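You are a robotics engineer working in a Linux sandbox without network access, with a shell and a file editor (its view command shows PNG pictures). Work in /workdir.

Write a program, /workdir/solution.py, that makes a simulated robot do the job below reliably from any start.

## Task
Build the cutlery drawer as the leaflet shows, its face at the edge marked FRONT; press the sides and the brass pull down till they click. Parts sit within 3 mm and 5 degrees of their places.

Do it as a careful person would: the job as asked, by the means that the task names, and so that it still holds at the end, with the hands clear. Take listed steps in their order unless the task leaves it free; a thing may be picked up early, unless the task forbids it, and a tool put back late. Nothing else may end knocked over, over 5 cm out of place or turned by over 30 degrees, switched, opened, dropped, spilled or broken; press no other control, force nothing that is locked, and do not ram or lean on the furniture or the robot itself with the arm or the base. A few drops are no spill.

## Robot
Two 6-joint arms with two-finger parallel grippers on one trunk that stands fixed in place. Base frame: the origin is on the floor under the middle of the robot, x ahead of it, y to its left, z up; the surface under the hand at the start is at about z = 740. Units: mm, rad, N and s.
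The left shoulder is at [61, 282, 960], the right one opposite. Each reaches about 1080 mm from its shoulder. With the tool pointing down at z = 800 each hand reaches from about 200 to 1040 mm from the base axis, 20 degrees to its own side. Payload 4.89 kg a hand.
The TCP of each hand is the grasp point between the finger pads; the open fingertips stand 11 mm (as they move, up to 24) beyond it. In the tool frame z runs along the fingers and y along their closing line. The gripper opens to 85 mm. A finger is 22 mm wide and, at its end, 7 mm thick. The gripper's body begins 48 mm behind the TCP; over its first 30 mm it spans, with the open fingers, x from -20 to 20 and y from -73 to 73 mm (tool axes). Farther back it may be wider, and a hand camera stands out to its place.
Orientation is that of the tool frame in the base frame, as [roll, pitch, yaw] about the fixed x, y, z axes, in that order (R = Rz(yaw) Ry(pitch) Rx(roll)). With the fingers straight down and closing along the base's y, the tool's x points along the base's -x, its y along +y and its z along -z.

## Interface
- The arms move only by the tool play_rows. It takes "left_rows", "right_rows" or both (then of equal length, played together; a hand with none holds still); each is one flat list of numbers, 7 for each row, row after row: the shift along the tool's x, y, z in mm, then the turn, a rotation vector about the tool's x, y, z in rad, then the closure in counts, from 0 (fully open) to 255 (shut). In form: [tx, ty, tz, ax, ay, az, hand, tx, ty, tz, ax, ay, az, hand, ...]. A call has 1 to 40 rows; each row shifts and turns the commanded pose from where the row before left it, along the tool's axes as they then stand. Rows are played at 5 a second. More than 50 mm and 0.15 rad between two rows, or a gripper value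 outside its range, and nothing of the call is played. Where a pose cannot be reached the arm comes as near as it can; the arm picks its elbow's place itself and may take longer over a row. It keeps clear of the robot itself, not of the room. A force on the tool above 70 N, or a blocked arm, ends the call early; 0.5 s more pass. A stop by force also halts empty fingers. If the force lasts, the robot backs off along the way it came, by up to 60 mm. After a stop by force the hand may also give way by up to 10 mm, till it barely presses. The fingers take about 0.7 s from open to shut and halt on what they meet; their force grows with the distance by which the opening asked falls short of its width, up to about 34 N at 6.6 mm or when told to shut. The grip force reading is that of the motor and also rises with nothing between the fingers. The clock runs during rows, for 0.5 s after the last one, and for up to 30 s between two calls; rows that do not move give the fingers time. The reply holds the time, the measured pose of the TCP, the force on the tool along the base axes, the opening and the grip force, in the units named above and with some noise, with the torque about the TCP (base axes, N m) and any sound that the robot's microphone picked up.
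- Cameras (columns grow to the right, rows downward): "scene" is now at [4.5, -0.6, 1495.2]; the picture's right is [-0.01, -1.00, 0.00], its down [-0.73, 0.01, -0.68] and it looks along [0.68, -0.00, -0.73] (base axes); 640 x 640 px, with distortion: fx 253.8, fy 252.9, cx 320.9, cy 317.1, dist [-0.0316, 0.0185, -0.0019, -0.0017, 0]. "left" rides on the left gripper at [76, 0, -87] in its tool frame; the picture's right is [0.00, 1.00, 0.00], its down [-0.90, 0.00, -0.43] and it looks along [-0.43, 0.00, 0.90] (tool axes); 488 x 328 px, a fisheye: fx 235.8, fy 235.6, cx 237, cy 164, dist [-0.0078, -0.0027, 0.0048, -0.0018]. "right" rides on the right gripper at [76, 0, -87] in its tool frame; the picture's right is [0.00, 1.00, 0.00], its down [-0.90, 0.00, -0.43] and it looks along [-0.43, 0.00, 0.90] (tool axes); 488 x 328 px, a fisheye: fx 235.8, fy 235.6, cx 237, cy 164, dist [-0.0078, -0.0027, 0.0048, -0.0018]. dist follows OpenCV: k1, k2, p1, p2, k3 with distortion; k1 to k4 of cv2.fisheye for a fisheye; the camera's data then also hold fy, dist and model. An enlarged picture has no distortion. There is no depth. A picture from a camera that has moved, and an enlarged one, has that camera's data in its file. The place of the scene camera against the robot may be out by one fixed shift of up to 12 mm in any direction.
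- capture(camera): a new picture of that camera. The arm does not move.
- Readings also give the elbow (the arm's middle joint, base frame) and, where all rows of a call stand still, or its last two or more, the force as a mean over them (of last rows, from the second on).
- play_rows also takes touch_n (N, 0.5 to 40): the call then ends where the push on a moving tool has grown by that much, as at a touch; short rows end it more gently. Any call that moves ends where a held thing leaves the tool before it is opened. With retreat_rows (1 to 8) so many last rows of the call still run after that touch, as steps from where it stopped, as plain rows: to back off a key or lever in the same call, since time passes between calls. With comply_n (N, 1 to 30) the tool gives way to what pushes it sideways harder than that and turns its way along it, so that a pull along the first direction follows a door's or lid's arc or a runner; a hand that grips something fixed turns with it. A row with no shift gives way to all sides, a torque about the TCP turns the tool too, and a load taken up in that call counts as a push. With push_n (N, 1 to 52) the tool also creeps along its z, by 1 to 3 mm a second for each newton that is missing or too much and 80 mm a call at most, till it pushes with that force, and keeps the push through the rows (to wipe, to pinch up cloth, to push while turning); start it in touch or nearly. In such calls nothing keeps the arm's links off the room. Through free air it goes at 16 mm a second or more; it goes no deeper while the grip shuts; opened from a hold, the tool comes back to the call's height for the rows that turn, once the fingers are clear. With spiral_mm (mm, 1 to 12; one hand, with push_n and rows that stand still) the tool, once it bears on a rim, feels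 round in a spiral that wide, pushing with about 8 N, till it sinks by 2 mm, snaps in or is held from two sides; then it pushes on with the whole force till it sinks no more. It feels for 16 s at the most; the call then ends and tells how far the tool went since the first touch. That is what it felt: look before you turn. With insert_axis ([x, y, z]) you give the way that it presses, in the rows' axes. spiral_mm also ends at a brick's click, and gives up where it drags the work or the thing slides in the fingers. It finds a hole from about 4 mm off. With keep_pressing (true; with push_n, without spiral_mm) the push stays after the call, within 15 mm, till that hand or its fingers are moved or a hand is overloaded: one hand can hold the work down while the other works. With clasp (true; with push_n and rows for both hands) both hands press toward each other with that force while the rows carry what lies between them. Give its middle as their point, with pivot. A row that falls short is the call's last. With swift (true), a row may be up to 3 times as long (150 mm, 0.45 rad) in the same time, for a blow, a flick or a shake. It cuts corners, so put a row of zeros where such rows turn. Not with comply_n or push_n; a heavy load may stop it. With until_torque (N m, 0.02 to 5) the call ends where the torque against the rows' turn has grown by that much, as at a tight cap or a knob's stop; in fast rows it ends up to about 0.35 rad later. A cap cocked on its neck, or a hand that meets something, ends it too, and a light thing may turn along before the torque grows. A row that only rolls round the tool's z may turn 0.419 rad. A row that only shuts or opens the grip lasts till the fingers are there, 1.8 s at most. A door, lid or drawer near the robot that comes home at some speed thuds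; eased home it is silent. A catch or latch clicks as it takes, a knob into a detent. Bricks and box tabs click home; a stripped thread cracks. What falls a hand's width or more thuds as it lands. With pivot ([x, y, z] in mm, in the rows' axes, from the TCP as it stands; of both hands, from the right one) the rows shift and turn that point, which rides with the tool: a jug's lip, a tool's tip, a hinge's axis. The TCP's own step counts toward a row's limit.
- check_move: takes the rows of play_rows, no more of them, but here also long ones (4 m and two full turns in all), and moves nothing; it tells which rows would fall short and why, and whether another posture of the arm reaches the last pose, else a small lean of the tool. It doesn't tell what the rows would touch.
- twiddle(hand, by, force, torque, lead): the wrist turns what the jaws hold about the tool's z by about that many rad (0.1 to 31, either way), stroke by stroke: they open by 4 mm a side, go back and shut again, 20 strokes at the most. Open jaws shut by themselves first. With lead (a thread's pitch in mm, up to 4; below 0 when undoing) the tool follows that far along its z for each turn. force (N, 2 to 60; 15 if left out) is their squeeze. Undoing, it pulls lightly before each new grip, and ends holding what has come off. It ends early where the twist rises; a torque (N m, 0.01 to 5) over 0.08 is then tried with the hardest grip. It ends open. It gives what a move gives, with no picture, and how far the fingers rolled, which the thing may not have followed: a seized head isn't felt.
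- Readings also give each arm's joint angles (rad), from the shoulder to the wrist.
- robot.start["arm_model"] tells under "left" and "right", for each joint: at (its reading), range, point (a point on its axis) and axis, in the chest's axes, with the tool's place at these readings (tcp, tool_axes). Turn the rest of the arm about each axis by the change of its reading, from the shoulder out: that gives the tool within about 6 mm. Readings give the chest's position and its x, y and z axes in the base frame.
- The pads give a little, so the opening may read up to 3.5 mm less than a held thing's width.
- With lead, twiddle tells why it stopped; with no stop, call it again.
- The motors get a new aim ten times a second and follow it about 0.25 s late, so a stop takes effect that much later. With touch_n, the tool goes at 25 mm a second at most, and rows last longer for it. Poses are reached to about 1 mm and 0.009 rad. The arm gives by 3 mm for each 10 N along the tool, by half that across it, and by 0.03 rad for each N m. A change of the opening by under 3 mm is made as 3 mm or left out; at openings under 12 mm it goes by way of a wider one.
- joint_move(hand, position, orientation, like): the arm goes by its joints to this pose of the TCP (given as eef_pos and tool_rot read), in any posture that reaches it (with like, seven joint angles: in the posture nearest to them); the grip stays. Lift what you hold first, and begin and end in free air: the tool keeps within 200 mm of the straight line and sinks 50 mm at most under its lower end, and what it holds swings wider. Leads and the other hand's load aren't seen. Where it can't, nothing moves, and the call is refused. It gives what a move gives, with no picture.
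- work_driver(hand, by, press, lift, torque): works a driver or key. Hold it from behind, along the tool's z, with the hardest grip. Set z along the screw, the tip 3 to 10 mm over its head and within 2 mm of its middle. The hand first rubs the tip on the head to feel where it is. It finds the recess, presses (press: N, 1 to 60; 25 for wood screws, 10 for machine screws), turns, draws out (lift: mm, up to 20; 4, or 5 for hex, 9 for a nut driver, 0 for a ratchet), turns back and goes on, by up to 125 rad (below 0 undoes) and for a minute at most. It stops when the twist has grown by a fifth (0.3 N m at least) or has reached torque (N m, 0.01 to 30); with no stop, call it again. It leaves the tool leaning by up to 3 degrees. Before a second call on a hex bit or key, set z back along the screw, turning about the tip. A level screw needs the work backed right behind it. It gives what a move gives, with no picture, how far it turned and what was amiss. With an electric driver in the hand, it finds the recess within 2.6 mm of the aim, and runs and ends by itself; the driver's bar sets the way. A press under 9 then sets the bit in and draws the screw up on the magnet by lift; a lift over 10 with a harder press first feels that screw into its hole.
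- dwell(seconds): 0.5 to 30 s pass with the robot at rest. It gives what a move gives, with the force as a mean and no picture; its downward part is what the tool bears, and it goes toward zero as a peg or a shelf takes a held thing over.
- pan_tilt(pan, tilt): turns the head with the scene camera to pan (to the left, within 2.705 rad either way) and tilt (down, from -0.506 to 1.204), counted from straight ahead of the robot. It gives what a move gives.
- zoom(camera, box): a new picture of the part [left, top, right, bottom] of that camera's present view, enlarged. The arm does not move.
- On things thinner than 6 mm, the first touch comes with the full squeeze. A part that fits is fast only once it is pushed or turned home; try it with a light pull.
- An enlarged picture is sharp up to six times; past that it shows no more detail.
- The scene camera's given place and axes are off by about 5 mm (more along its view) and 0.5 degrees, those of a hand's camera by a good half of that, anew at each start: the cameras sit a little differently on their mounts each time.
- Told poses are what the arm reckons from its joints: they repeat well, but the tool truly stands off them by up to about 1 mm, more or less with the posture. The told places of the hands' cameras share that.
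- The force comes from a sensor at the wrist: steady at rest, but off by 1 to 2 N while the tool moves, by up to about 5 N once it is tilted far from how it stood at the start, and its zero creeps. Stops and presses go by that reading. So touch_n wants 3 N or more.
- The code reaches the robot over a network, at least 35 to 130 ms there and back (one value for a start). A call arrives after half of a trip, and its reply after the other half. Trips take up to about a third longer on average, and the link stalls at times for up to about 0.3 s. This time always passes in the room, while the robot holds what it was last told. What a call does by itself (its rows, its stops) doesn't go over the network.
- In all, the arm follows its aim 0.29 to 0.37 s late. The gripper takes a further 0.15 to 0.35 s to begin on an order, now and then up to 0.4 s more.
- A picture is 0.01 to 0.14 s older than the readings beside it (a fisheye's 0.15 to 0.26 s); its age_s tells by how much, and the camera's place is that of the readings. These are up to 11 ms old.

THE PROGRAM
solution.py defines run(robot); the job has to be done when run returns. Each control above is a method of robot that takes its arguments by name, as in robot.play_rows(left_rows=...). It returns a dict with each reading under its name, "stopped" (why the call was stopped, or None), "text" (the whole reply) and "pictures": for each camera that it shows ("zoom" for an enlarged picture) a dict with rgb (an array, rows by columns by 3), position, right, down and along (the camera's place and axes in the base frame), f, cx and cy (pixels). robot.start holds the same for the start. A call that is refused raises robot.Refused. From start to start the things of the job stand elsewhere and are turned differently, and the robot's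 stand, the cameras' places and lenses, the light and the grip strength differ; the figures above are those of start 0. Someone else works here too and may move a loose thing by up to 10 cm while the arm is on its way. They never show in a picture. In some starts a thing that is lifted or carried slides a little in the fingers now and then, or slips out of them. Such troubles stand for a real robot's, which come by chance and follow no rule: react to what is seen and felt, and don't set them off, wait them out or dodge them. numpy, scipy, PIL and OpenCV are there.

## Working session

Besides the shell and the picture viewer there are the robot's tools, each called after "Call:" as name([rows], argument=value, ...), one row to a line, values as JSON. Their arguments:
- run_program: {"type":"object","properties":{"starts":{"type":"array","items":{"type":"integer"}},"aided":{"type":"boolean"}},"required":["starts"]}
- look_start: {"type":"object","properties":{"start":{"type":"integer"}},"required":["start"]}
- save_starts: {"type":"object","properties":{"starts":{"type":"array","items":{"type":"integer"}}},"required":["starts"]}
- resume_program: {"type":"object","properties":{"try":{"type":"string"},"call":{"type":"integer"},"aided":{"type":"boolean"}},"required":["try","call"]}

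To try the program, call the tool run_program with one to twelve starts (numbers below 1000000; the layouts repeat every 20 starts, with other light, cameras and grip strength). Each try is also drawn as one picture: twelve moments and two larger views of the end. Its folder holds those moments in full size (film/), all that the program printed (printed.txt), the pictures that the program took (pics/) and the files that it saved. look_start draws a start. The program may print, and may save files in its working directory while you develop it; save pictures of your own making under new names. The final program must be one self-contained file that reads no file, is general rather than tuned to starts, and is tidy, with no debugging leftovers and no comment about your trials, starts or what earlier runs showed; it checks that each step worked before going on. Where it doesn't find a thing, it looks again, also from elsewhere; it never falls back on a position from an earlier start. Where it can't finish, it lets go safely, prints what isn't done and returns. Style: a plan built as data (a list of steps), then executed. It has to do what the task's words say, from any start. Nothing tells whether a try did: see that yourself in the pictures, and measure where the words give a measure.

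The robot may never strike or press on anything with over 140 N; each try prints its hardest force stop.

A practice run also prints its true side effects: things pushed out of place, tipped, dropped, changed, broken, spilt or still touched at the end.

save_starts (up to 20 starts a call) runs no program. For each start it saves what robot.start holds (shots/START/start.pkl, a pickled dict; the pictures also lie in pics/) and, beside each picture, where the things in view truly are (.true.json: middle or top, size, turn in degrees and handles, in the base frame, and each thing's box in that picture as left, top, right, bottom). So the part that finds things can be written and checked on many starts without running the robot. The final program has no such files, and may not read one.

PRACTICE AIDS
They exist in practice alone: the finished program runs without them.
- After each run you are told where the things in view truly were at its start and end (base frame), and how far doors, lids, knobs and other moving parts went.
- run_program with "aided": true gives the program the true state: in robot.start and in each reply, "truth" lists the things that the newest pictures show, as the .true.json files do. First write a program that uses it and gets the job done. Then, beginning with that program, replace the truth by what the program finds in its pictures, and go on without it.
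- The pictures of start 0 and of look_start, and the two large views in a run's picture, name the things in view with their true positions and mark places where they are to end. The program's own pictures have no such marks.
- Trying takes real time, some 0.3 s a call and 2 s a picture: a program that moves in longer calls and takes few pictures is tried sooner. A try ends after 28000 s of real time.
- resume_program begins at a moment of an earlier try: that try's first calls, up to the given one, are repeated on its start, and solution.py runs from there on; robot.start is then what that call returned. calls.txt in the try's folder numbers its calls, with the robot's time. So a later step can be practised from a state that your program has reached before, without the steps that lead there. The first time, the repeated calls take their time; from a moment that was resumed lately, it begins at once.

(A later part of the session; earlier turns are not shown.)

```bash
cd /workdir && cat src/00_head.py src/10_geometry.py src/20_shapes.py
```

```text
"""Build the cutlery drawer of the leaflet with two arms.

The parts are found by fitting their edges to the cameras' pictures.  Every grasp and every
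way is planned against box models of the parts and of the gripper.  Lengths are in mm, angles
in rad, and a pose is a 4 x 4 matrix in the robot's base frame.
"""
import copy
import itertools
from dataclasses import dataclass, replace
from functools import cached_property, lru_cache

import cv2
import numpy as np
from scipy.spatial.transform import Rotation

HANDS = ("left", "right")


class Setback(Exception):
    """Something did not go as planned; the step may be tried again."""


# ---------------------------------------------------------------------------------------------
# Poses and boxes
# ---------------------------------------------------------------------------------------------

X, Y, Z = np.eye(3)


def unit(v):
    return v / np.maximum(np.linalg.norm(v, axis=-1, keepdims=True), 1e-9)


def make_pose(place=(0, 0, 0), turn=(0, 0, 0)):
    """The pose with this origin and this rotation vector."""
    pose = np.eye(4)
    pose[:3, :3] = cv2.Rodrigues(np.array(turn, float))[0]
    pose[:3, 3] = place
    return pose


def shift(x=0.0, y=0.0, z=0.0):
    pose = np.eye(4)
    pose[:3, 3] = x, y, z
    return pose


def spin(axis, angle):
    return make_pose(turn=np.asarray(axis) * angle)


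def inverse(pose):
    out = np.eye(4)
    out[:3, :3] = pose[:3, :3].T
    out[:3, 3] = -pose[:3, :3].T @ pose[:3, 3]
    return out


def carry(pose, points):
    """Points of a pose's own frame, in the frame that the pose is given in."""
    return np.asarray(points) @ pose[:3, :3].T + pose[:3, 3]


def rotation_vector(pose):
    return Rotation.from_matrix(pose[:3, :3]).as_rotvec()


def difference(pose, reference):
    """Shift and turn that lead from the reference to the pose, in the reference's axes."""
    step = inverse(reference) @ pose
    return np.r_[step[:3, 3], rotation_vector(step)]


def heading(pose):
    return np.arctan2(pose[1, 0], pose[0, 0])


def wrap(angle):
    return (angle + np.pi) % (2 * np.pi) - np.pi


def moved_to(pose, place):
    out = pose.copy()
    out[:3, 3] = place
    return out


def level(pose):
    """The pose without its tilt."""
    return shift(*pose[:3, 3]) @ spin(Z, heading(pose))


def within(region, points):
    """Which points lie over the rectangle, given by its least and its greatest x and y."""
    return np.all((points[..., :2] > region[0]) & (points[..., :2] < region[1]), -1)


class Boxes:
    """A set of oriented boxes."""

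    CORNERS = np.array(list(itertools.product((-1.0, 1.0), repeat=3)))

    def __init__(self, centres=(), axes=(), halves=()):
        self.centres = np.reshape(centres, (-1, 3))
        self.axes = np.reshape(axes, (-1, 3, 3))
        self.halves = np.reshape(halves, (-1, 3))

    @classmethod
    def spans(cls, *spans):
        """Boxes given as (x0, x1, y0, y1, z0, z1)."""
        ends = np.array(spans, float).reshape(-1, 3, 2)
        return cls(ends.mean(2), np.tile(np.eye(3), (len(ends), 1, 1)), np.ptp(ends, axis=2) / 2)

    @classmethod
    def bars(cls, starts, ends, widths, depths, side=X):
        """Boxes that run from the starts to the ends; their depth lies toward the side."""
        starts, ends = np.array(starts, float), np.array(ends, float)
        along = unit(ends - starts)
        across = unit(np.cross(along, side))
        halves = np.broadcast_arrays(np.linalg.norm(ends - starts, axis=1), widths, depths)
        return cls((starts + ends) / 2, np.stack([along, across, np.cross(along, across)], 2),
                   np.transpose(halves) / 2)

    def __len__(self):
        return len(self.centres)

    def __add__(self, other):
        return Boxes(np.r_[self.centres, other.centres], np.r_[self.axes, other.axes],
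                     np.r_[self.halves, other.halves])

    def __getitem__(self, which):
        return Boxes(self.centres[which], self.axes[which], self.halves[which])

    def at(self, pose):
        return Boxes(carry(pose, self.centres), pose[:3, :3] @ self.axes, self.halves)

    def grown(self, margin):
        return Boxes(self.centres, self.axes, np.maximum(self.halves + margin, 0.01))

    def corners(self):
        local = self.CORNERS * self.halves[:, None]
        return self.centres[:, None] + local @ self.axes.transpose(0, 2, 1)

    def extents(self):
        """Half sizes along the axes of the frame."""
        return (np.abs(self.axes) @ self.halves[..., None])[..., 0]

    def lowest(self):
        return (self.centres - self.extents())[:, 2].min()

    def gap(self, other, enough=40.0):
        """A lower bound on the distance to the other boxes; negative where they overlap."""
        apart = (np.abs(self.centres[:, None] - other.centres)
                 - self.extents()[:, None] - other.extents()).max(2)
        i, j = np.nonzero(apart < enough)
        if not len(i):
            return enough
        a, b = self.axes[i].transpose(0, 2, 1), other.axes[j].transpose(0, 2, 1)
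        crossed = unit(np.cross(a[:, :, None], b[:, None]).reshape(-1, 9, 3))
        lines = np.concatenate([a, b, crossed], 1)
        gaps = (np.abs(lines @ (self.centres[i] - other.centres[j])[..., None])
                - np.abs(lines @ self.axes[i]) @ self.halves[i][..., None]
                - np.abs(lines @ other.axes[j]) @ other.halves[j][..., None])[..., 0]
        gaps[np.linalg.norm(lines, axis=2) < 0.5] = -np.inf
        return min(gaps.max(1).min(), enough)

    def contain(self, points):
        """Which of the points lie inside a box."""
        local = ((points[:, None] - self.centres)[:, :, None] @ self.axes)[:, :, 0]
        return (np.abs(local) < self.halves).all(2).any(1)

    def depths(self, eye, rays):
        """How far each ray, a unit vector from the eye, goes till it meets a box."""
        depths = np.full(len(rays), np.inf)
        offsets = self.centres - eye
        misses = (offsets ** 2).sum(1) - np.maximum(rays @ offsets.T, 0) ** 2
        i, j = np.nonzero(misses < (self.halves ** 2).sum(1))
        start = -(offsets[:, None] @ self.axes)[:, 0][j]
        ways = (rays[i, None] @ self.axes[j])[:, 0]
        ways[np.abs(ways) < 1e-9] = 1e-9
        first, second = (-self.halves[j] - start) / ways, (self.halves[j] - start) / ways
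        enters, leaves = np.minimum(first, second).max(1), np.maximum(first, second).min(1)
        met = (enters < leaves) & (enters > 0)
        np.minimum.at(depths, i[met], enters[met])
        return depths

    def hide(self, eye, points):
        """Which of the points the boxes hide from the eye."""
        return self.depths(eye, unit(points - eye)) < np.linalg.norm(points - eye, axis=1)


# ---------------------------------------------------------------------------------------------
# The parts.  Each has x along its length, y across it and z up, about its middle.
# ---------------------------------------------------------------------------------------------

HALF_TURN = {"x": spin(X, np.pi), "y": spin(Y, np.pi), "z": spin(Z, np.pi)}


@dataclass
class Edges:
    """Points on a shape's edges.  The normals of the two faces that meet there are as long as
    these faces are wide.  Details are the edges that tell the shape from its likes."""
    points: np.ndarray
    tangents: np.ndarray
    normals: np.ndarray
    details: np.ndarray

    def __getitem__(self, which):
        return Edges(*(values[which] for values in vars(self).values()))

    def __add__(self, other):
        return Edges(*map(np.concatenate, zip(vars(self).values(), vars(other).values())))

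    def at(self, pose):
        turn = pose[:3, :3].T
        return Edges(carry(pose, self.points), self.tangents @ turn, self.normals @ turn,
                     self.details)


def convex_edges(solid, cuts, spacing):
    """The outer edges of what is left of the solid boxes once the cuts are taken away."""
    boxes = solid + cuts
    points, axes, owners = [], [], []
    for owner, (centre, half) in enumerate(zip(boxes.centres, boxes.halves)):
        for axis, signs in itertools.product(range(3), itertools.product((-1, 1), repeat=2)):
            count = max(int(2 * half[axis] / spacing), 2 * int(half[axis] > 1.2))
            for along in (np.arange(count) + 0.5) / max(count, 1) * 2 - 1:
                points.append(centre + half * np.roll([along, *signs], axis))
                axes.append(np.roll(np.eye(3), -axis, 0))
                owners.append(owner)
    points, axes, owners = np.array(points), np.array(axes), np.array(owners)
    sides = np.array(list(itertools.product((-1.0, 1.0), repeat=2)))
    probes = [points + 0.1 * side @ axes[:, 1:] for side in sides]
    filled = np.array([solid.contain(probe) & ~cuts.contain(probe) for probe in probes]).T
    widths = np.maximum(2 * axes[:, [2, 1]] @ boxes.halves[owners][..., None], 4)
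    normals = -sides[filled.argmax(1)][:, :, None] * axes[:, 1:] * widths
    return Edges(points, axes[:, 0], normals, owners > 0)[filled.sum(1) == 1]


def hole_rim(centre, radius):
    angles = np.linspace(0, 2 * np.pi, 12, endpoint=False)
    outward = np.c_[np.cos(angles), np.sin(angles), 0 * angles]
    return Edges(centre + radius * outward, np.cross(Z, outward),
                 np.tile(2 * radius * Z, (12, 2, 1)), np.ones(12, bool))


class Shape:
    """A kind of part: its colour, its solid boxes, the boxes to hold it by, its edges, the half
    turns that leave it alike and, if it clicks home, the places on its top to press on."""

    def __init__(self, colour, size, solid=None, cuts=(), alike="", spacing=4.0, catches=()):
        self.colour, self.half, self.catches = colour, np.array(size) / 2, catches
        self.hull = self.holds = Boxes(np.zeros(3), np.eye(3), self.half)
        self.boxes = self.hull if solid is None else Boxes.spans(*solid)
        self.edges = convex_edges(self.boxes, Boxes.spans(*cuts), spacing)
        self.symmetries = [np.eye(4)] + [HALF_TURN[axis] for axis in alike]


def grooves(size, side, places, width, depth):
    _, y, z = np.array(size) / 2
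    return [(x - width / 2, x + width / 2, side * y, side * (y - depth), -z, z) for x in places]


def board(colour, size, front_grooves=(), back_grooves=(), alike="y"):
    """A board whose corners are tapered to lead it into its grooves."""
    cuts = grooves(size, -1, front_grooves, 8.6, 4) + grooves(size, 1, back_grooves, 8.6, 4)
    shape = Shape(colour, size, cuts=cuts, alike=alike, spacing=3.0)
    points = shape.edges.points
    inside = shape.half - np.abs(points)
    near_end, near_top = np.clip(1 - inside[:, 0] / 10, 0, 1), np.clip(1 - inside[:, 2] / 8, 0, 1)
    points[:, 0] -= np.sign(points[:, 0]) * 2.0 * near_end * near_top
    points[:, 1] *= 1 - 1.4 / shape.half[1] * near_end * near_top
    return shape


def side_shape(inner_face):
    size = (270, 14, 68)
    dowels = [(x - 3.5, x + 3.5, -3.5, 3.5, -43, -34) for x in (-100, 100)]
    return Shape("pine", size, [(-135, 135, -7, 7, -34, 34), *dowels],
                 grooves(size, inner_face, (-123, 58, 123), 12.6, 5), spacing=3.0,
                 catches=((0, 0), (-100, 0), (100, 0)))


def bottom_shape():
    shape = Shape("pine", (260, 270, 12), alike="z")
    for x, y in itertools.product((-123, 123), (-100, 100)):
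        shape.edges += hole_rim((x, y, 6), 4.3)
    return shape


def face_shape():
    hooks = [(side * 95, side * 115, *span) for side in (-1, 1)
             for span in ((9.5, 32.5, 29.5, 31.5), (29, 32.5, 9.5, 29.5))]
    shape = Shape("white", (290, 19, 95), [(-145, 145, -9.5, 9.5, -47.5, 47.5), *hooks],
                  [(-26, 26, -9.5, 9.5, 44.5, 47.5)], spacing=3.0)
    shape.holds += Boxes.spans(*((x - 10, x + 10, 9.5, 32.5, 9.5, 31.5) for x in (-105, 105)))
    return shape


def till_shape():
    walls = [(-114, 114, side * 23, side * 28, -7, 11) for side in (-1, 1)]
    walls += [(x - 3, x + 3, -23, 23, -7, 11) for x in (-111, 0, 111)]
    shape = Shape("pine", (228, 56, 22), [(-114, 114, -28, 28, -11, -7), *walls], alike="z")
    shape.holds = shape.hull + shape.boxes[[1, 2, 4]]
    return shape


def pull_shape():
    legs = [(-25, 25, y - 1.5, y + 1.5, -8, 5) for y in (-19.5, -3, 19.5)]
    return Shape("brass", (50, 42, 16), [(-25, 25, -21, 21, 5, 8), *legs],
                 [(-25, 25, -4.6, -3.6, 7.6, 8)], spacing=2.0, catches=((0, 9), (0, 7)))


LONG_SLOTS, SHORT_SLOTS = (-58, 0, 58), (-38.7, 38.7)
SHAPES = {
    "bottom": bottom_shape(),
    "left side": side_shape(-1),
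    "right side": side_shape(1),
    "inner front": board("pine", (241.4, 12, 68), back_grooves=LONG_SLOTS),
    "back": board("pine", (241.4, 12, 68), front_grooves=SHORT_SLOTS),
    "cross divider": board("walnut", (241.4, 12, 45), LONG_SLOTS, SHORT_SLOTS),
    "long divider": board("walnut", (176.4, 8, 45), alike="xyz"),
    "short divider": board("walnut", (60.4, 8, 45), alike="xyz"),
    "face": face_shape(),
    "pull": pull_shape(),
    "till": till_shape(),
    "leaflet": Shape("white", (430, 4, 305), spacing=8.0),
}
```

```bash
cd /workdir && cat src/30_pictures.py src/40_search.py
```

```text
# ---------------------------------------------------------------------------------------------
# Pictures, and the fit of shapes to them
# ---------------------------------------------------------------------------------------------

TABLE = 740.0
TINTS = {"table": ((-0.2, 0.17), (-0.04, 0.04), (-0.7, 0.4)),
         "pine": ((0.3, 1.25), (0.035, 0.17), (-1.2, 1.2)),
         "walnut": ((0.58, 1.5), (-0.11, 0.035), (-1.9, 0.35)),
         "brass": ((0.9, 2.2), (0.17, 0.6), (-1.6, 0.7)),
         "white": ((0.06, 0.6), (-0.06, 0.06), (0.16, 1.4))}


class Estimate:
    """A pose that is being measured: a prior, and a shift and turn about a pivot's axes whose
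    expected sizes are the spread."""

    def __init__(self, prior, spread, pivot=None):
        self.prior, self.spread = prior, np.array(spread, float)
        self.pivot = shift(*prior[:3, 3]) if pivot is None else pivot
        self.change, self.pose = np.zeros(6), prior

    def adjust(self, step):
        self.change = self.change + step
        change = make_pose(self.change[:3], self.change[3:])
        self.pose = self.pivot @ change @ inverse(self.pivot) @ self.prior


class Picture:
    """A picture with its camera, whose told pose the mount corrects, the arms' boxes, and the
    same camera's first picture."""

    def __init__(self, data, mount, arms, first=None):
        self.rgb, self.mount, self.arms, self.first = data["rgb"], mount, arms, first
        self.told = np.eye(4)
        self.told[:3] = np.column_stack([data[k] for k in ("right", "down", "along", "position")])
        self.focal = np.array([data["f"], data.get("fy", data["f"])])
        self.centre = np.array([data["cx"], data["cy"]]) - 0.5
        self.fisheye = data["dist"] if data.get("model") == "fisheye" else None
        self.size = np.array(self.rgb.shape[1::-1])
        self.explained = 0

    @property
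    def pose(self):
        return self.told @ self.mount.pose

    @property
    def eye(self):
        return self.pose[:3, 3]

    def project(self, points):
        local = carry(inverse(self.pose), points)
        if self.fisheye is None:
            return self.centre + self.focal * local[..., :2] / np.maximum(local[..., 2:], 1.0)
        radius = np.hypot(local[..., :1], local[..., 1:2]) + 1e-9
        angle = np.arctan2(radius, local[..., 2:])
        bent = angle * np.polyval([*self.fisheye[::-1], 1], np.minimum(angle, 1.3) ** 2)
        return self.centre + self.focal * local[..., :2] * bent / radius

    def rays(self, pixels):
        flat = (pixels - self.centre) / self.focal
        depth = np.ones(flat.shape[:-1] + (1,))
        if self.fisheye is not None:
            angle = np.linalg.norm(flat, axis=-1, keepdims=True) + 1e-9
            depth = angle / np.tan(angle)
        return unit(np.concatenate([flat, depth], -1)) @ self.pose[:3, :3].T

    def shows(self, pixels, margin=4):
        u, v = pixels[..., 0], pixels[..., 1]
        width, height = self.size - 1 - margin
        inside = (u > margin) & (u < width) & (v > margin) & (v < height)
        if self.fisheye is None:
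            return inside
        return inside & (np.hypot(u - self.centre[0], v - self.centre[1]) < self.focal[0] - margin)

    def scale(self, points):
        """Pixels for each mm at these points."""
        local = carry(inverse(self.pose), points)
        distance = local[..., 2] if self.fisheye is None else np.linalg.norm(local, axis=-1)
        return self.focal[0] / np.maximum(distance, 20.0)

    @staticmethod
    def sample(image, pixels):
        """The image at rows of pixels."""
        return cv2.remap(image, pixels.astype(np.float32), None, cv2.INTER_LINEAR,
                         borderMode=cv2.BORDER_REPLICATE)

    @property
    def smooth(self):
        return cv2.GaussianBlur(self.rgb.astype(np.float32), (0, 0), 0.8)

    @cached_property
    def slopes(self):
        """The structure tensor (xx, xy, yy) of the colours, and the brightness."""
        smooth = self.smooth
        dx, dy = (cv2.Sobel(smooth, -1, *order, scale=1 / 8) for order in ((1, 0), (0, 1)))
        return np.dstack([values.mean(2) for values in (dx * dx, dx * dy, dy * dy, smooth)])

    @cached_property
    def grain(self):
        """The contrast that mere noise has in this picture."""
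        xx, _, yy, brightness = cv2.split(self.slopes[::3, ::3])
        return np.percentile((np.sqrt(xx + yy) / (brightness + 40))[brightness > 50], 40)

    @property
    def tints(self):
        """Each pixel's warmth, greenness and lightness."""
        red, green, blue = cv2.split(np.log(self.smooth + 6))
        return cv2.merge([red - blue, green - (red + blue) / 2, (red + green + blue) / 3])

    @cached_property
    def table_tint(self):
        """The tint of the blue table; as in the first picture, if this one shows none of it."""
        spots = np.mgrid[450:1100:10, -650:650:10, TABLE:TABLE + 1].reshape(3, -1).T
        spots = spots[self.shows(self.project(spots))]
        pixels = self.project(spots[~self.arms.hide(self.eye, spots)])
        seen = self.tints[tuple(pixels.astype(int).T[::-1])]
        seen = seen[seen[:, 2] > 3.9] if np.any(seen[:, 2] > 3.9) else self.tints.reshape(-1, 3)
        tint = np.median(seen[seen[:, 0] < np.percentile(seen[:, 0], 15) + 0.12], 0)
        if self.first and tint[0] > self.first.table_tint[0] + 0.09:
            return self.first.table_tint
        return tint

    @cached_property
    def colours(self):
        """A mask for each colour.  White balance and exposure vary, so the tints are counted from
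        that of the table."""
        tints = self.tints
        return {colour: cv2.inRange(tints, *(np.array(bounds).T + self.table_tint)) > 0
                for colour, bounds in TINTS.items()}

    @cached_property
    def ridges(self):
        """The pixels on thin edges, the direction across each, and for each of eight directions
        the distance from every pixel to the nearest edge that runs so, in quarter pixels."""
        xx, xy, yy, brightness = np.moveaxis(cv2.GaussianBlur(self.slopes, (0, 0), 0.7), 2, 0)
        contrast = np.sqrt(np.hypot(xx - yy, 2 * xy)) / (brightness + 40)
        angle = np.arctan2(2 * xy, xx - yy) / 2
        across = np.dstack([np.cos(angle), np.sin(angle)])
        pixels = np.dstack(np.meshgrid(*map(np.arange, self.size)))
        on_edge = (contrast > 0.008 + 1.6 * self.grain) & (self.explained == 0)
        for side in (-1, 1):
            on_edge &= contrast >= self.sample(contrast, pixels + side * across)
        near = [np.abs(wrap(2 * angle - k * np.pi / 4)) < 0.75 for k in range(8)]
        distances = (cv2.distanceTransform(np.uint8(~(on_edge & n)), cv2.DIST_L2, 3) for n in near)
        quarters = [np.uint8(4 * np.minimum(distance, 63) + 0.5) for distance in distances]
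        return pixels[on_edge], across[on_edge], np.array(quarters)

    def without(self, edges, boxes, printed):
        """A copy whose ridges leave out the edges of these boxes, and all on the printed ones."""
        other, (width, height) = copy.copy(self), self.size
        other.explained = np.uint8((self.depths(printed) < self.depths(boxes))[:height, :width])
        edges = self.visible(edges, boxes.grown(-1.2))
        strokes = self.project(edges.points[:, None] + [[-2], [2]] * edges.tangents[:, None])
        for stroke, scale in zip(np.int32(strokes + 0.5), self.scale(edges.points)):
            cv2.line(other.explained, *stroke, 1, int(2.5 + 2 * scale))
        vars(other).pop("ridges", None)
        return other

    def depths(self, boxes):
        """For every pixel, how far away the nearest of the boxes or the arms is."""
        pixels = np.dstack(np.meshgrid(*(np.arange(2, n + 2, 4) for n in self.size)))
        depths = (boxes + self.arms).depths(self.eye, self.rays(pixels).reshape(-1, 3))
        depths = np.float32(np.minimum(depths, 1e4)).reshape(pixels.shape[:2])
        return cv2.erode(depths, np.ones((3, 3), np.uint8)).repeat(4, 0).repeat(4, 1)

    def on_level(self, pixels, heights):
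        """The points at these heights that the pixels show."""
        rays = self.rays(pixels)
        return self.eye + rays * (heights - self.eye[2]) / np.minimum(rays[..., 2:], -0.05)

    def visible(self, edges, blockers):
        """The edge points that this picture should show."""
        toward = unit(self.eye - edges.points)
        widths = (edges.normals @ toward[..., None]).max((1, 2)) * self.scale(edges.points)
        end_on = np.abs((edges.tangents * toward).sum(1)) > 0.97
        edges = edges[(widths > 2.5) & ~end_on & self.shows(self.project(edges.points))]
        nearer = edges.points + 1.5 * unit(self.eye - edges.points)
        return edges[~(blockers + self.arms).hide(self.eye, nearer)]

    def match(self, edges, reach):
        """Look across each edge point, as far as the reach, for the picture's own edge.

        Gives the direction across, how far along it that edge lies in pixels, and how clear
        it is, from 0 to 1."""
        pixels = self.project(edges.points)
        along = unit(self.project(edges.points + edges.tangents) - pixels)
        across = np.c_[-along[:, 1], along[:, 0]]
        limit = np.clip(reach * self.scale(edges.points), 1.5, 40)[:, None]
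        steps = np.arange(-np.ceil(limit.max()) - 1, np.ceil(limit.max()) + 2)
        line = pixels[:, None] + steps[:, None] * across[:, None]
        xx, xy, yy, brightness = np.moveaxis(
            sum(self.sample(self.slopes, line + k * along[:, None]) for k in (-1, 0, 1)) / 3, 2, 0)
        nx, ny = across[:, :1], across[:, 1:]
        crossing = xx * nx * nx + 2 * xy * nx * ny + yy * ny * ny
        strength = np.sqrt(np.maximum(crossing - 2 * (xx + yy - crossing), 0))
        before, here, after = strength[:, :-2], strength[:, 1:-1], strength[:, 2:]
        contrast = here / (brightness[:, 1:-1] + 40)
        clarity = np.clip((contrast - self.grain) / (0.008 + self.grain), 0, 1)
        clarity *= (here >= before) & (here > after) & (np.abs(steps[1:-1]) <= limit + 0.5)
        best = (clarity * contrast ** 0.5 * np.exp(-1.5 * (steps[1:-1] / limit) ** 2)).argmax(1)
        before, here, after, clarity = (values[np.arange(len(best)), best]
                                        for values in (before, here, after, clarity))
        fraction = 0.5 * (after - before) / np.maximum(2 * here - before - after, 1e-6)
        return across, steps[1:-1][best] + np.clip(fraction, -0.5, 0.5), clarity


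@dataclass
class Sighting:
    """A shape that is to be fitted to a picture, with the boxes that may hide it."""
    picture: Picture
    shape: Shape
    estimate: Estimate
    blockers: Boxes

    def visible(self):
        """The edge points to look for, in the shape's own frame."""
        pose = self.estimate.pose
        blockers = self.blockers + self.shape.boxes.grown(-1.2).at(pose)
        return self.picture.visible(self.shape.edges.at(pose), blockers).at(inverse(pose))

    def support(self):
        """The visible edge points, and how well the picture bears out each one."""
        edges = self.visible().at(self.estimate.pose)
        if not len(edges.points):
            return edges, np.zeros(0)
        _, offsets, clarity = self.picture.match(edges, 1.0)
        allowed = np.hypot(0.8, 0.45 * self.picture.scale(edges.points))
        return edges, clarity * np.exp(-0.5 * (offsets / allowed) ** 2)

    def equations(self, edges, reach, unknowns):
        """Weighted rows and right sides of the linear system that moves edges onto edges."""
        picture = self.picture
        edges = edges.at(self.estimate.pose)
        across, offsets, clarity = picture.match(edges, reach)
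        pixels, scale = picture.project(edges.points), picture.scale(edges.points)
        slope = np.column_stack([((picture.project(edges.points + 0.1 * axis) - pixels)
                                  * across).sum(1) * 10 for axis in np.eye(3)])
        rows = np.zeros((len(offsets), 6 * len(unknowns)))
        for estimate, pivot, sign in ((self.estimate, self.estimate.pivot, 1),
                                      (picture.mount, picture.told, -1)):
            if estimate in unknowns:
                local = slope @ pivot[:3, :3]
                lever = carry(inverse(pivot), edges.points) - estimate.change[:3]
                first = 6 * unknowns.index(estimate)
                rows[:, first:first + 6] = sign * np.c_[local, np.cross(lever, local)]
        tolerance = np.hypot(0.5, 0.35 * reach * scale)
        weights = np.sqrt(clarity) / (1 + (offsets / tolerance) ** 2) / np.hypot(1.0, 0.6 * scale)
        return rows * weights[:, None], offsets * weights


def fit(sightings, unknowns, reaches=(3.0, 1.5, 0.8)):
    """Adjust the unknown estimates till the shapes' edges lie on those of the pictures.

    Returns how far each unknown's six numbers may still be off."""
    firmness = 1 / np.concatenate([estimate.spread for estimate in unknowns]) ** 2
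    for reach in reaches:
        seen = [(sighting, sighting.visible()) for sighting in sightings]
        for _ in range(3):
            matrix = np.diag(firmness)
            side = -firmness * np.concatenate([estimate.change for estimate in unknowns])
            for sighting, edges in seen:
                if len(edges.points):
                    rows, offsets = sighting.equations(edges, reach, unknowns)
                    matrix += rows.T @ rows
                    side += rows.T @ offsets
            for estimate, step in zip(unknowns, np.linalg.solve(matrix, side).reshape(-1, 6)):
                estimate.adjust(step)
    return np.sqrt(np.diag(np.linalg.inv(matrix))).reshape(-1, 6)


# ---------------------------------------------------------------------------------------------
# The search for a shape whose pose is not known
# ---------------------------------------------------------------------------------------------

RESTING = (6.0, 6.0, 0.7, 0.004, 0.004, 0.06)
LEANING = (8.0, 8.0, 10.0, 0.12, 0.12, 0.08)
FAR_REACHES = (10.0, 5.0, 2.5, 1.2, 0.8)
TIE = 2.0
LOOKALIKES = {"inner front": "back", "back": "inner front",
              "left side": "right side", "right side": "left side"}


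class Scan:
    """Rates many poses of a shape at once against one picture.  The rest is the shape's pose
    but for its place on the table and its turn about the upright."""

    def __init__(self, picture, depths, shape, rest):
        self.picture, self.depths, self.rest = picture, depths, rest
        self.random = np.random.default_rng(0)
        self.coloured = picture.colours[shape.colour]
        edges, up = shape.edges, rest[2, :3]
        open_above = ~shape.boxes.grown(-1.2).hide(2000 * up, edges.points + 1.5 * up)
        upper = ((unit(edges.normals) @ up).max(1) > 0.4) & open_above
        self.upper_edges = edges[upper & (np.abs(edges.tangents @ up) < 0.8)].at(rest)
        self.probes = (edges[self.random.choice(np.flatnonzero(upper), 56)]
                       + edges[self.random.choice(np.flatnonzero(~upper), 32)])
        self.weights = np.r_[np.ones(56), np.full(32, 0.6)]

    def guesses(self, region):
        """Poses that lay one of the shape's upper edges on an edge of the right colour."""
        picture = self.picture
        pixels, across, _ = picture.ridges
        columns, rows = pixels.T
        patches = cv2.erode(np.uint8(self.coloured), np.ones((3, 3), np.uint8))
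        tops = picture.on_level(pixels, self.upper_edges.points[:, 2].max())
        wanted = ((cv2.dilate(patches, np.ones((7, 7), np.uint8))[rows, columns] > 0)
                  & (np.linalg.norm(tops - picture.eye, axis=1) < self.depths[rows, columns])
                  & within(region, tops))
        count = min(4 * wanted.sum(), 3000)
        if count < 100:
            return np.zeros((0, 4, 4))
        chosen = self.random.choice(np.flatnonzero(wanted), count)
        edges = self.upper_edges[self.random.integers(len(self.upper_edges.points), size=count)]
        pixels, along = pixels[chosen], across[chosen] @ [[0, 1], [-1, 0]]
        first = picture.on_level(pixels, edges.points[:, 2:])
        planes, ways = np.cross(picture.rays(pixels), picture.rays(pixels + along)).T, edges.tangents.T
        cosines = -planes[2] * ways[2] / (np.hypot(*planes[:2]) * np.hypot(*ways[:2]))
        yaws = (np.arctan2(*planes[1::-1]) - np.arctan2(*ways[1::-1])
                + np.arccos(np.clip(cosines, -1, 1)) * self.random.choice((-1, 1), count))
        turns = Rotation.from_rotvec(yaws[:, None] * Z).as_matrix()
        poses = np.tile(self.rest, (count, 1, 1))
        poses[:, :3, :3] = turns @ self.rest[:3, :3]
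        poses[:, :2, 3] = (first - (turns @ edges.points[..., None])[..., 0])[:, :2]
        return poses[np.argsort(-self.rate(poses, 6.0, slice(0, 72, 4)))[:400]]

    def rate(self, poses, tolerance, which=slice(None)):
        """How well each pose agrees with the picture's edges and colours, from 0 to 1."""
        picture, probes, weights = self.picture, self.probes[which], self.weights[which]
        turns, places = poses[:, :3, :3].transpose(0, 2, 1), poses[:, None, :3, 3]
        eyes = ((picture.eye - places) @ poses[:, :3, :3])[:, 0]
        planes = probes.normals @ probes.points[..., None]
        facing = ((probes.normals @ eyes.T).T > planes.T).any(1)
        points = probes.points @ turns + places
        pixels = picture.project(points)
        along = picture.project(points + probes.tangents @ turns) - pixels
        inner = picture.project((probes.points - 2 * unit(probes.normals).sum(1)) @ turns + places)
        shown = picture.shows(pixels) & picture.shows(inner)
        at, inside = (tuple(np.moveaxis(np.rint(p[..., ::-1]).astype(int) * shown[..., None], 2, 0))
                      for p in (pixels, inner))
        shown &= np.linalg.norm(points - picture.eye, axis=2) < self.depths[at]
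        direction = np.rint(np.arctan2(along[..., 0], -along[..., 1]) * 8 / np.pi).astype(int) % 8
        misses = picture.ridges[2][(direction, *at)] / (4 + 4 * tolerance * picture.scale(places))
        values = np.maximum(1 - 0.7 * misses, 0.3) * (0.2 + 0.8 * self.coloured[inside])
        return (np.where(shown, values, 0.35) * facing) @ weights / (facing @ weights + 1e-6)


def climb(scans, poses, spread, tries=32):
    """Improve each pose by trying smaller and smaller random changes."""
    random = scans[0].random
    for size in (1.0, 0.6, 0.4, 0.2):
        changes = random.normal(size=(len(poses), tries, 6)) * size * np.array(spread)
        changes *= random.random(changes.shape) < 0.6
        changes[:, 0] = 0
        trials = np.repeat(poses, tries, 0)
        turns = Rotation.from_rotvec(changes[..., 3:].reshape(-1, 3)).as_matrix()
        trials[:, :3, :3] = turns @ trials[:, :3, :3]
        trials[:, :3, 3] += changes[..., :3].reshape(-1, 3)
        rates = np.mean([scan.rate(trials, 1 + 5 * size) for scan in scans], 0).reshape(-1, tries)
        poses = trials[np.arange(len(poses)) * tries + rates.argmax(1)]
    return poses, rates.max(1)


def distinct(poses, rates, count, apart):
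    """The best rated poses that differ from each other."""
    marks = np.concatenate([poses[:, :3, 3], 40 * poses[:, :3, :3].reshape(-1, 9)], 1)
    rates, chosen = rates.copy(), []
    while len(chosen) < count and rates.max(initial=0) > 0:
        chosen.append(rates.argmax())
        rates[np.linalg.norm(marks - marks[chosen[-1]], axis=1) < apart] = 0
    return poses[chosen]


def best_rated(poses, pictures, shape, known, count):
    scans = (Scan(picture, picture.depths(known), shape, poses[0]) for picture in pictures)
    return distinct(poses, sum(scan.rate(poses, 3.0) for scan in scans), count, 8)


def variations(pictures, shape, pose, known):
    """The likeliest poses that come of tipping the shape about a long edge or about an end, or
    of shifting it along its length."""
    hinges = [(shape.half * (0, y, z), X, 0.6) for y in (-1, 1) for z in (-1, 1)]
    hinges += [(shape.half * (x, 0, 0), unit(np.cross(pose[2, :3], X)), 0.25) for x in (-1, 1)]
    tipped = [pose @ shift(*place) @ spin(axis, angle) @ shift(*-place)
              for place, axis, most in hinges for angle in np.linspace(-most, most, 40)]
    shifted = [way @ shift(side * along) for way in (pose, pose @ HALF_TURN["z"])
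               for side in (-1, 1) for along in range(6, 100, 3)]
    crosswise = copy.copy(shape)
    crosswise.edges = shape.edges[np.abs(shape.edges.tangents[:, 0]) < 0.5]
    return [*best_rated(np.array(tipped), pictures, shape, known, 4),
            *best_rated(np.array(shifted), pictures, crosswise, known, 2)]


def has_room(shape, pose, known):
    """Whether the shape keeps out of the known boxes, but for a corner that may have moved one."""
    inside = np.mgrid[-0.9:0.9:9j, -0.4:0.4:2j, -0.7:0.7:3j].reshape(3, -1).T * shape.half
    return shape.boxes.at(pose).gap(known) > -7 or known.contain(carry(pose, inside)).mean() < 0.1


def floats(shape, pose, known):
    """Whether the shape rests neither on the known boxes nor on the table or a rack."""
    boxes = shape.boxes.at(pose)
    return boxes.lowest() > TABLE + 30 and boxes.gap(known) > 3


def candidates(pictures, shape, rests, spread, known, region, count):
    """The likeliest poses of the shape in a region of the table."""
    found, ratings = [np.zeros((0, 4, 4))], [np.zeros(0)]
    for picture in pictures:
        depths = picture.depths(known)
        for rest in rests:
            scan = Scan(picture, depths, shape, rest)
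            poses = scan.guesses(region)
            rates = scan.rate(poses, 5.0)
            poses = distinct(poses, rates * (rates > 0.42), 8, 12)
            if len(poses):
                poses, rates = climb([scan], poses, spread)
                found.append(poses)
                ratings.append(rates * (rates > 0.42) * within(region, poses[:, :3, 3])
                               * [has_room(shape, pose, known) for pose in poses])
    return distinct(np.concatenate(found), np.concatenate(ratings), count, 8)


def agreed(pictures, shape, poses, known, count):
    """The poses that agree best with all of the pictures, once they are moved to suit them."""
    depths, climbed = [picture.depths(known) for picture in pictures], []
    for pose in poses:
        scans = [Scan(picture, depth, shape, pose) for picture, depth in zip(pictures, depths)]
        (pose,), (rate,) = climb(scans, climb(scans, pose[None], 1.5 * np.array(LEANING), 64)[0], LEANING)
        climbed.append((pose, rate * has_room(shape, pose, known)))
    return distinct(*map(np.array, zip(*climbed)), count, 8) if climbed else []


@dataclass
class Finding:
    """A fitted pose.  The score tells what share of the shape the pictures bear out, the merit
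    how much that is in all, and the evidence how much its details speak for it rather than for
    a like one."""
    pose: np.ndarray
    score: float
    merit: float
    evidence: float


def judge(pictures, shape, pose, known):
    borne_out, total, evidence = 0.0, 12.0, 0.0
    for picture in pictures:
        edges, support = Sighting(picture, shape, Estimate(pose, RESTING), known).support()
        inner = picture.project(edges.points - 2 * unit(edges.normals).sum(1))
        columns, rows = np.clip(inner.astype(int), 0, picture.size - 1).T
        coloured = picture.colours[shape.colour][rows, columns]
        weights = (np.where((unit(edges.normals)[..., 2] > 0.4).any(1), 1.0, 0.35)
                   * np.minimum(picture.scale(edges.points), 1) ** 2)
        borne_out += weights @ (support * (0.5 + 0.5 * coloured))
        total += weights.sum()
        evidence += (weights * (support - 0.4))[edges.details].sum()
    return Finding(pose, borne_out / total, borne_out - 0.33 * total, evidence)


def likeliest(findings):
    """Of the findings that fit about equally well, the one that explains the most; or None."""
    findings = list(filter(None, findings))
    least = max((finding.score for finding in findings), default=0) - 0.1
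    return max((finding for finding in findings if finding.score > least),
               key=lambda finding: finding.merit, default=None)


def refine(pictures, shape, pose, spread, known, reaches=(3.0, 1.5, 0.8), mounts=()):
    estimate = Estimate(pose, spread)
    sightings = [Sighting(picture, shape, estimate, known) for picture in pictures]
    fit(sightings, [estimate, *mounts], reaches)
    return judge(pictures, shape, estimate.pose, known)


def turned_about(pose):
    """The other poses that give a part the same outline, but for those that turn it upside down."""
    return [pose @ HALF_TURN[axis] for axis in ("z" if pose[2, 2] > 0.9 else "xyz")]


def depth_in_table(shape, pose):
    return max(0, TABLE - shape.boxes.at(pose).lowest())


def identify(name, poses, pictures, spread, known, rivals):
    """The best of the poses at which the pictures show this part rather than one of its rivals."""
    shape, findings = SHAPES[name], []
    for pose in poses:
        fitted = refine(pictures, shape, pose, spread, known)
        if spread is LEANING:
            fits = fitted, refine(pictures, shape, pose, spread, known, FAR_REACHES)
            fitted = likeliest(each for each in fits if not floats(shape, each.pose, known))
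        if not fitted:
            continue
        ways = [fitted, *(judge(pictures, shape, way, known) for way in turned_about(fitted.pose))]
        best = max(ways, key=lambda way: (way.evidence + TIE * (way is fitted)
                                          - 2 * depth_in_table(shape, way.pose)))
        if best is not fitted:
            best = refine(pictures, shape, best.pose, spread, known, (1.5, 0.8))
        others = [judge(pictures, SHAPES[rival], way.pose, known).evidence
                  for rival in rivals for way in ways]
        if has_room(shape, best.pose, known) and best.evidence + TIE > max(others, default=-np.inf):
            findings.append(best)
    return likeliest(findings)
```

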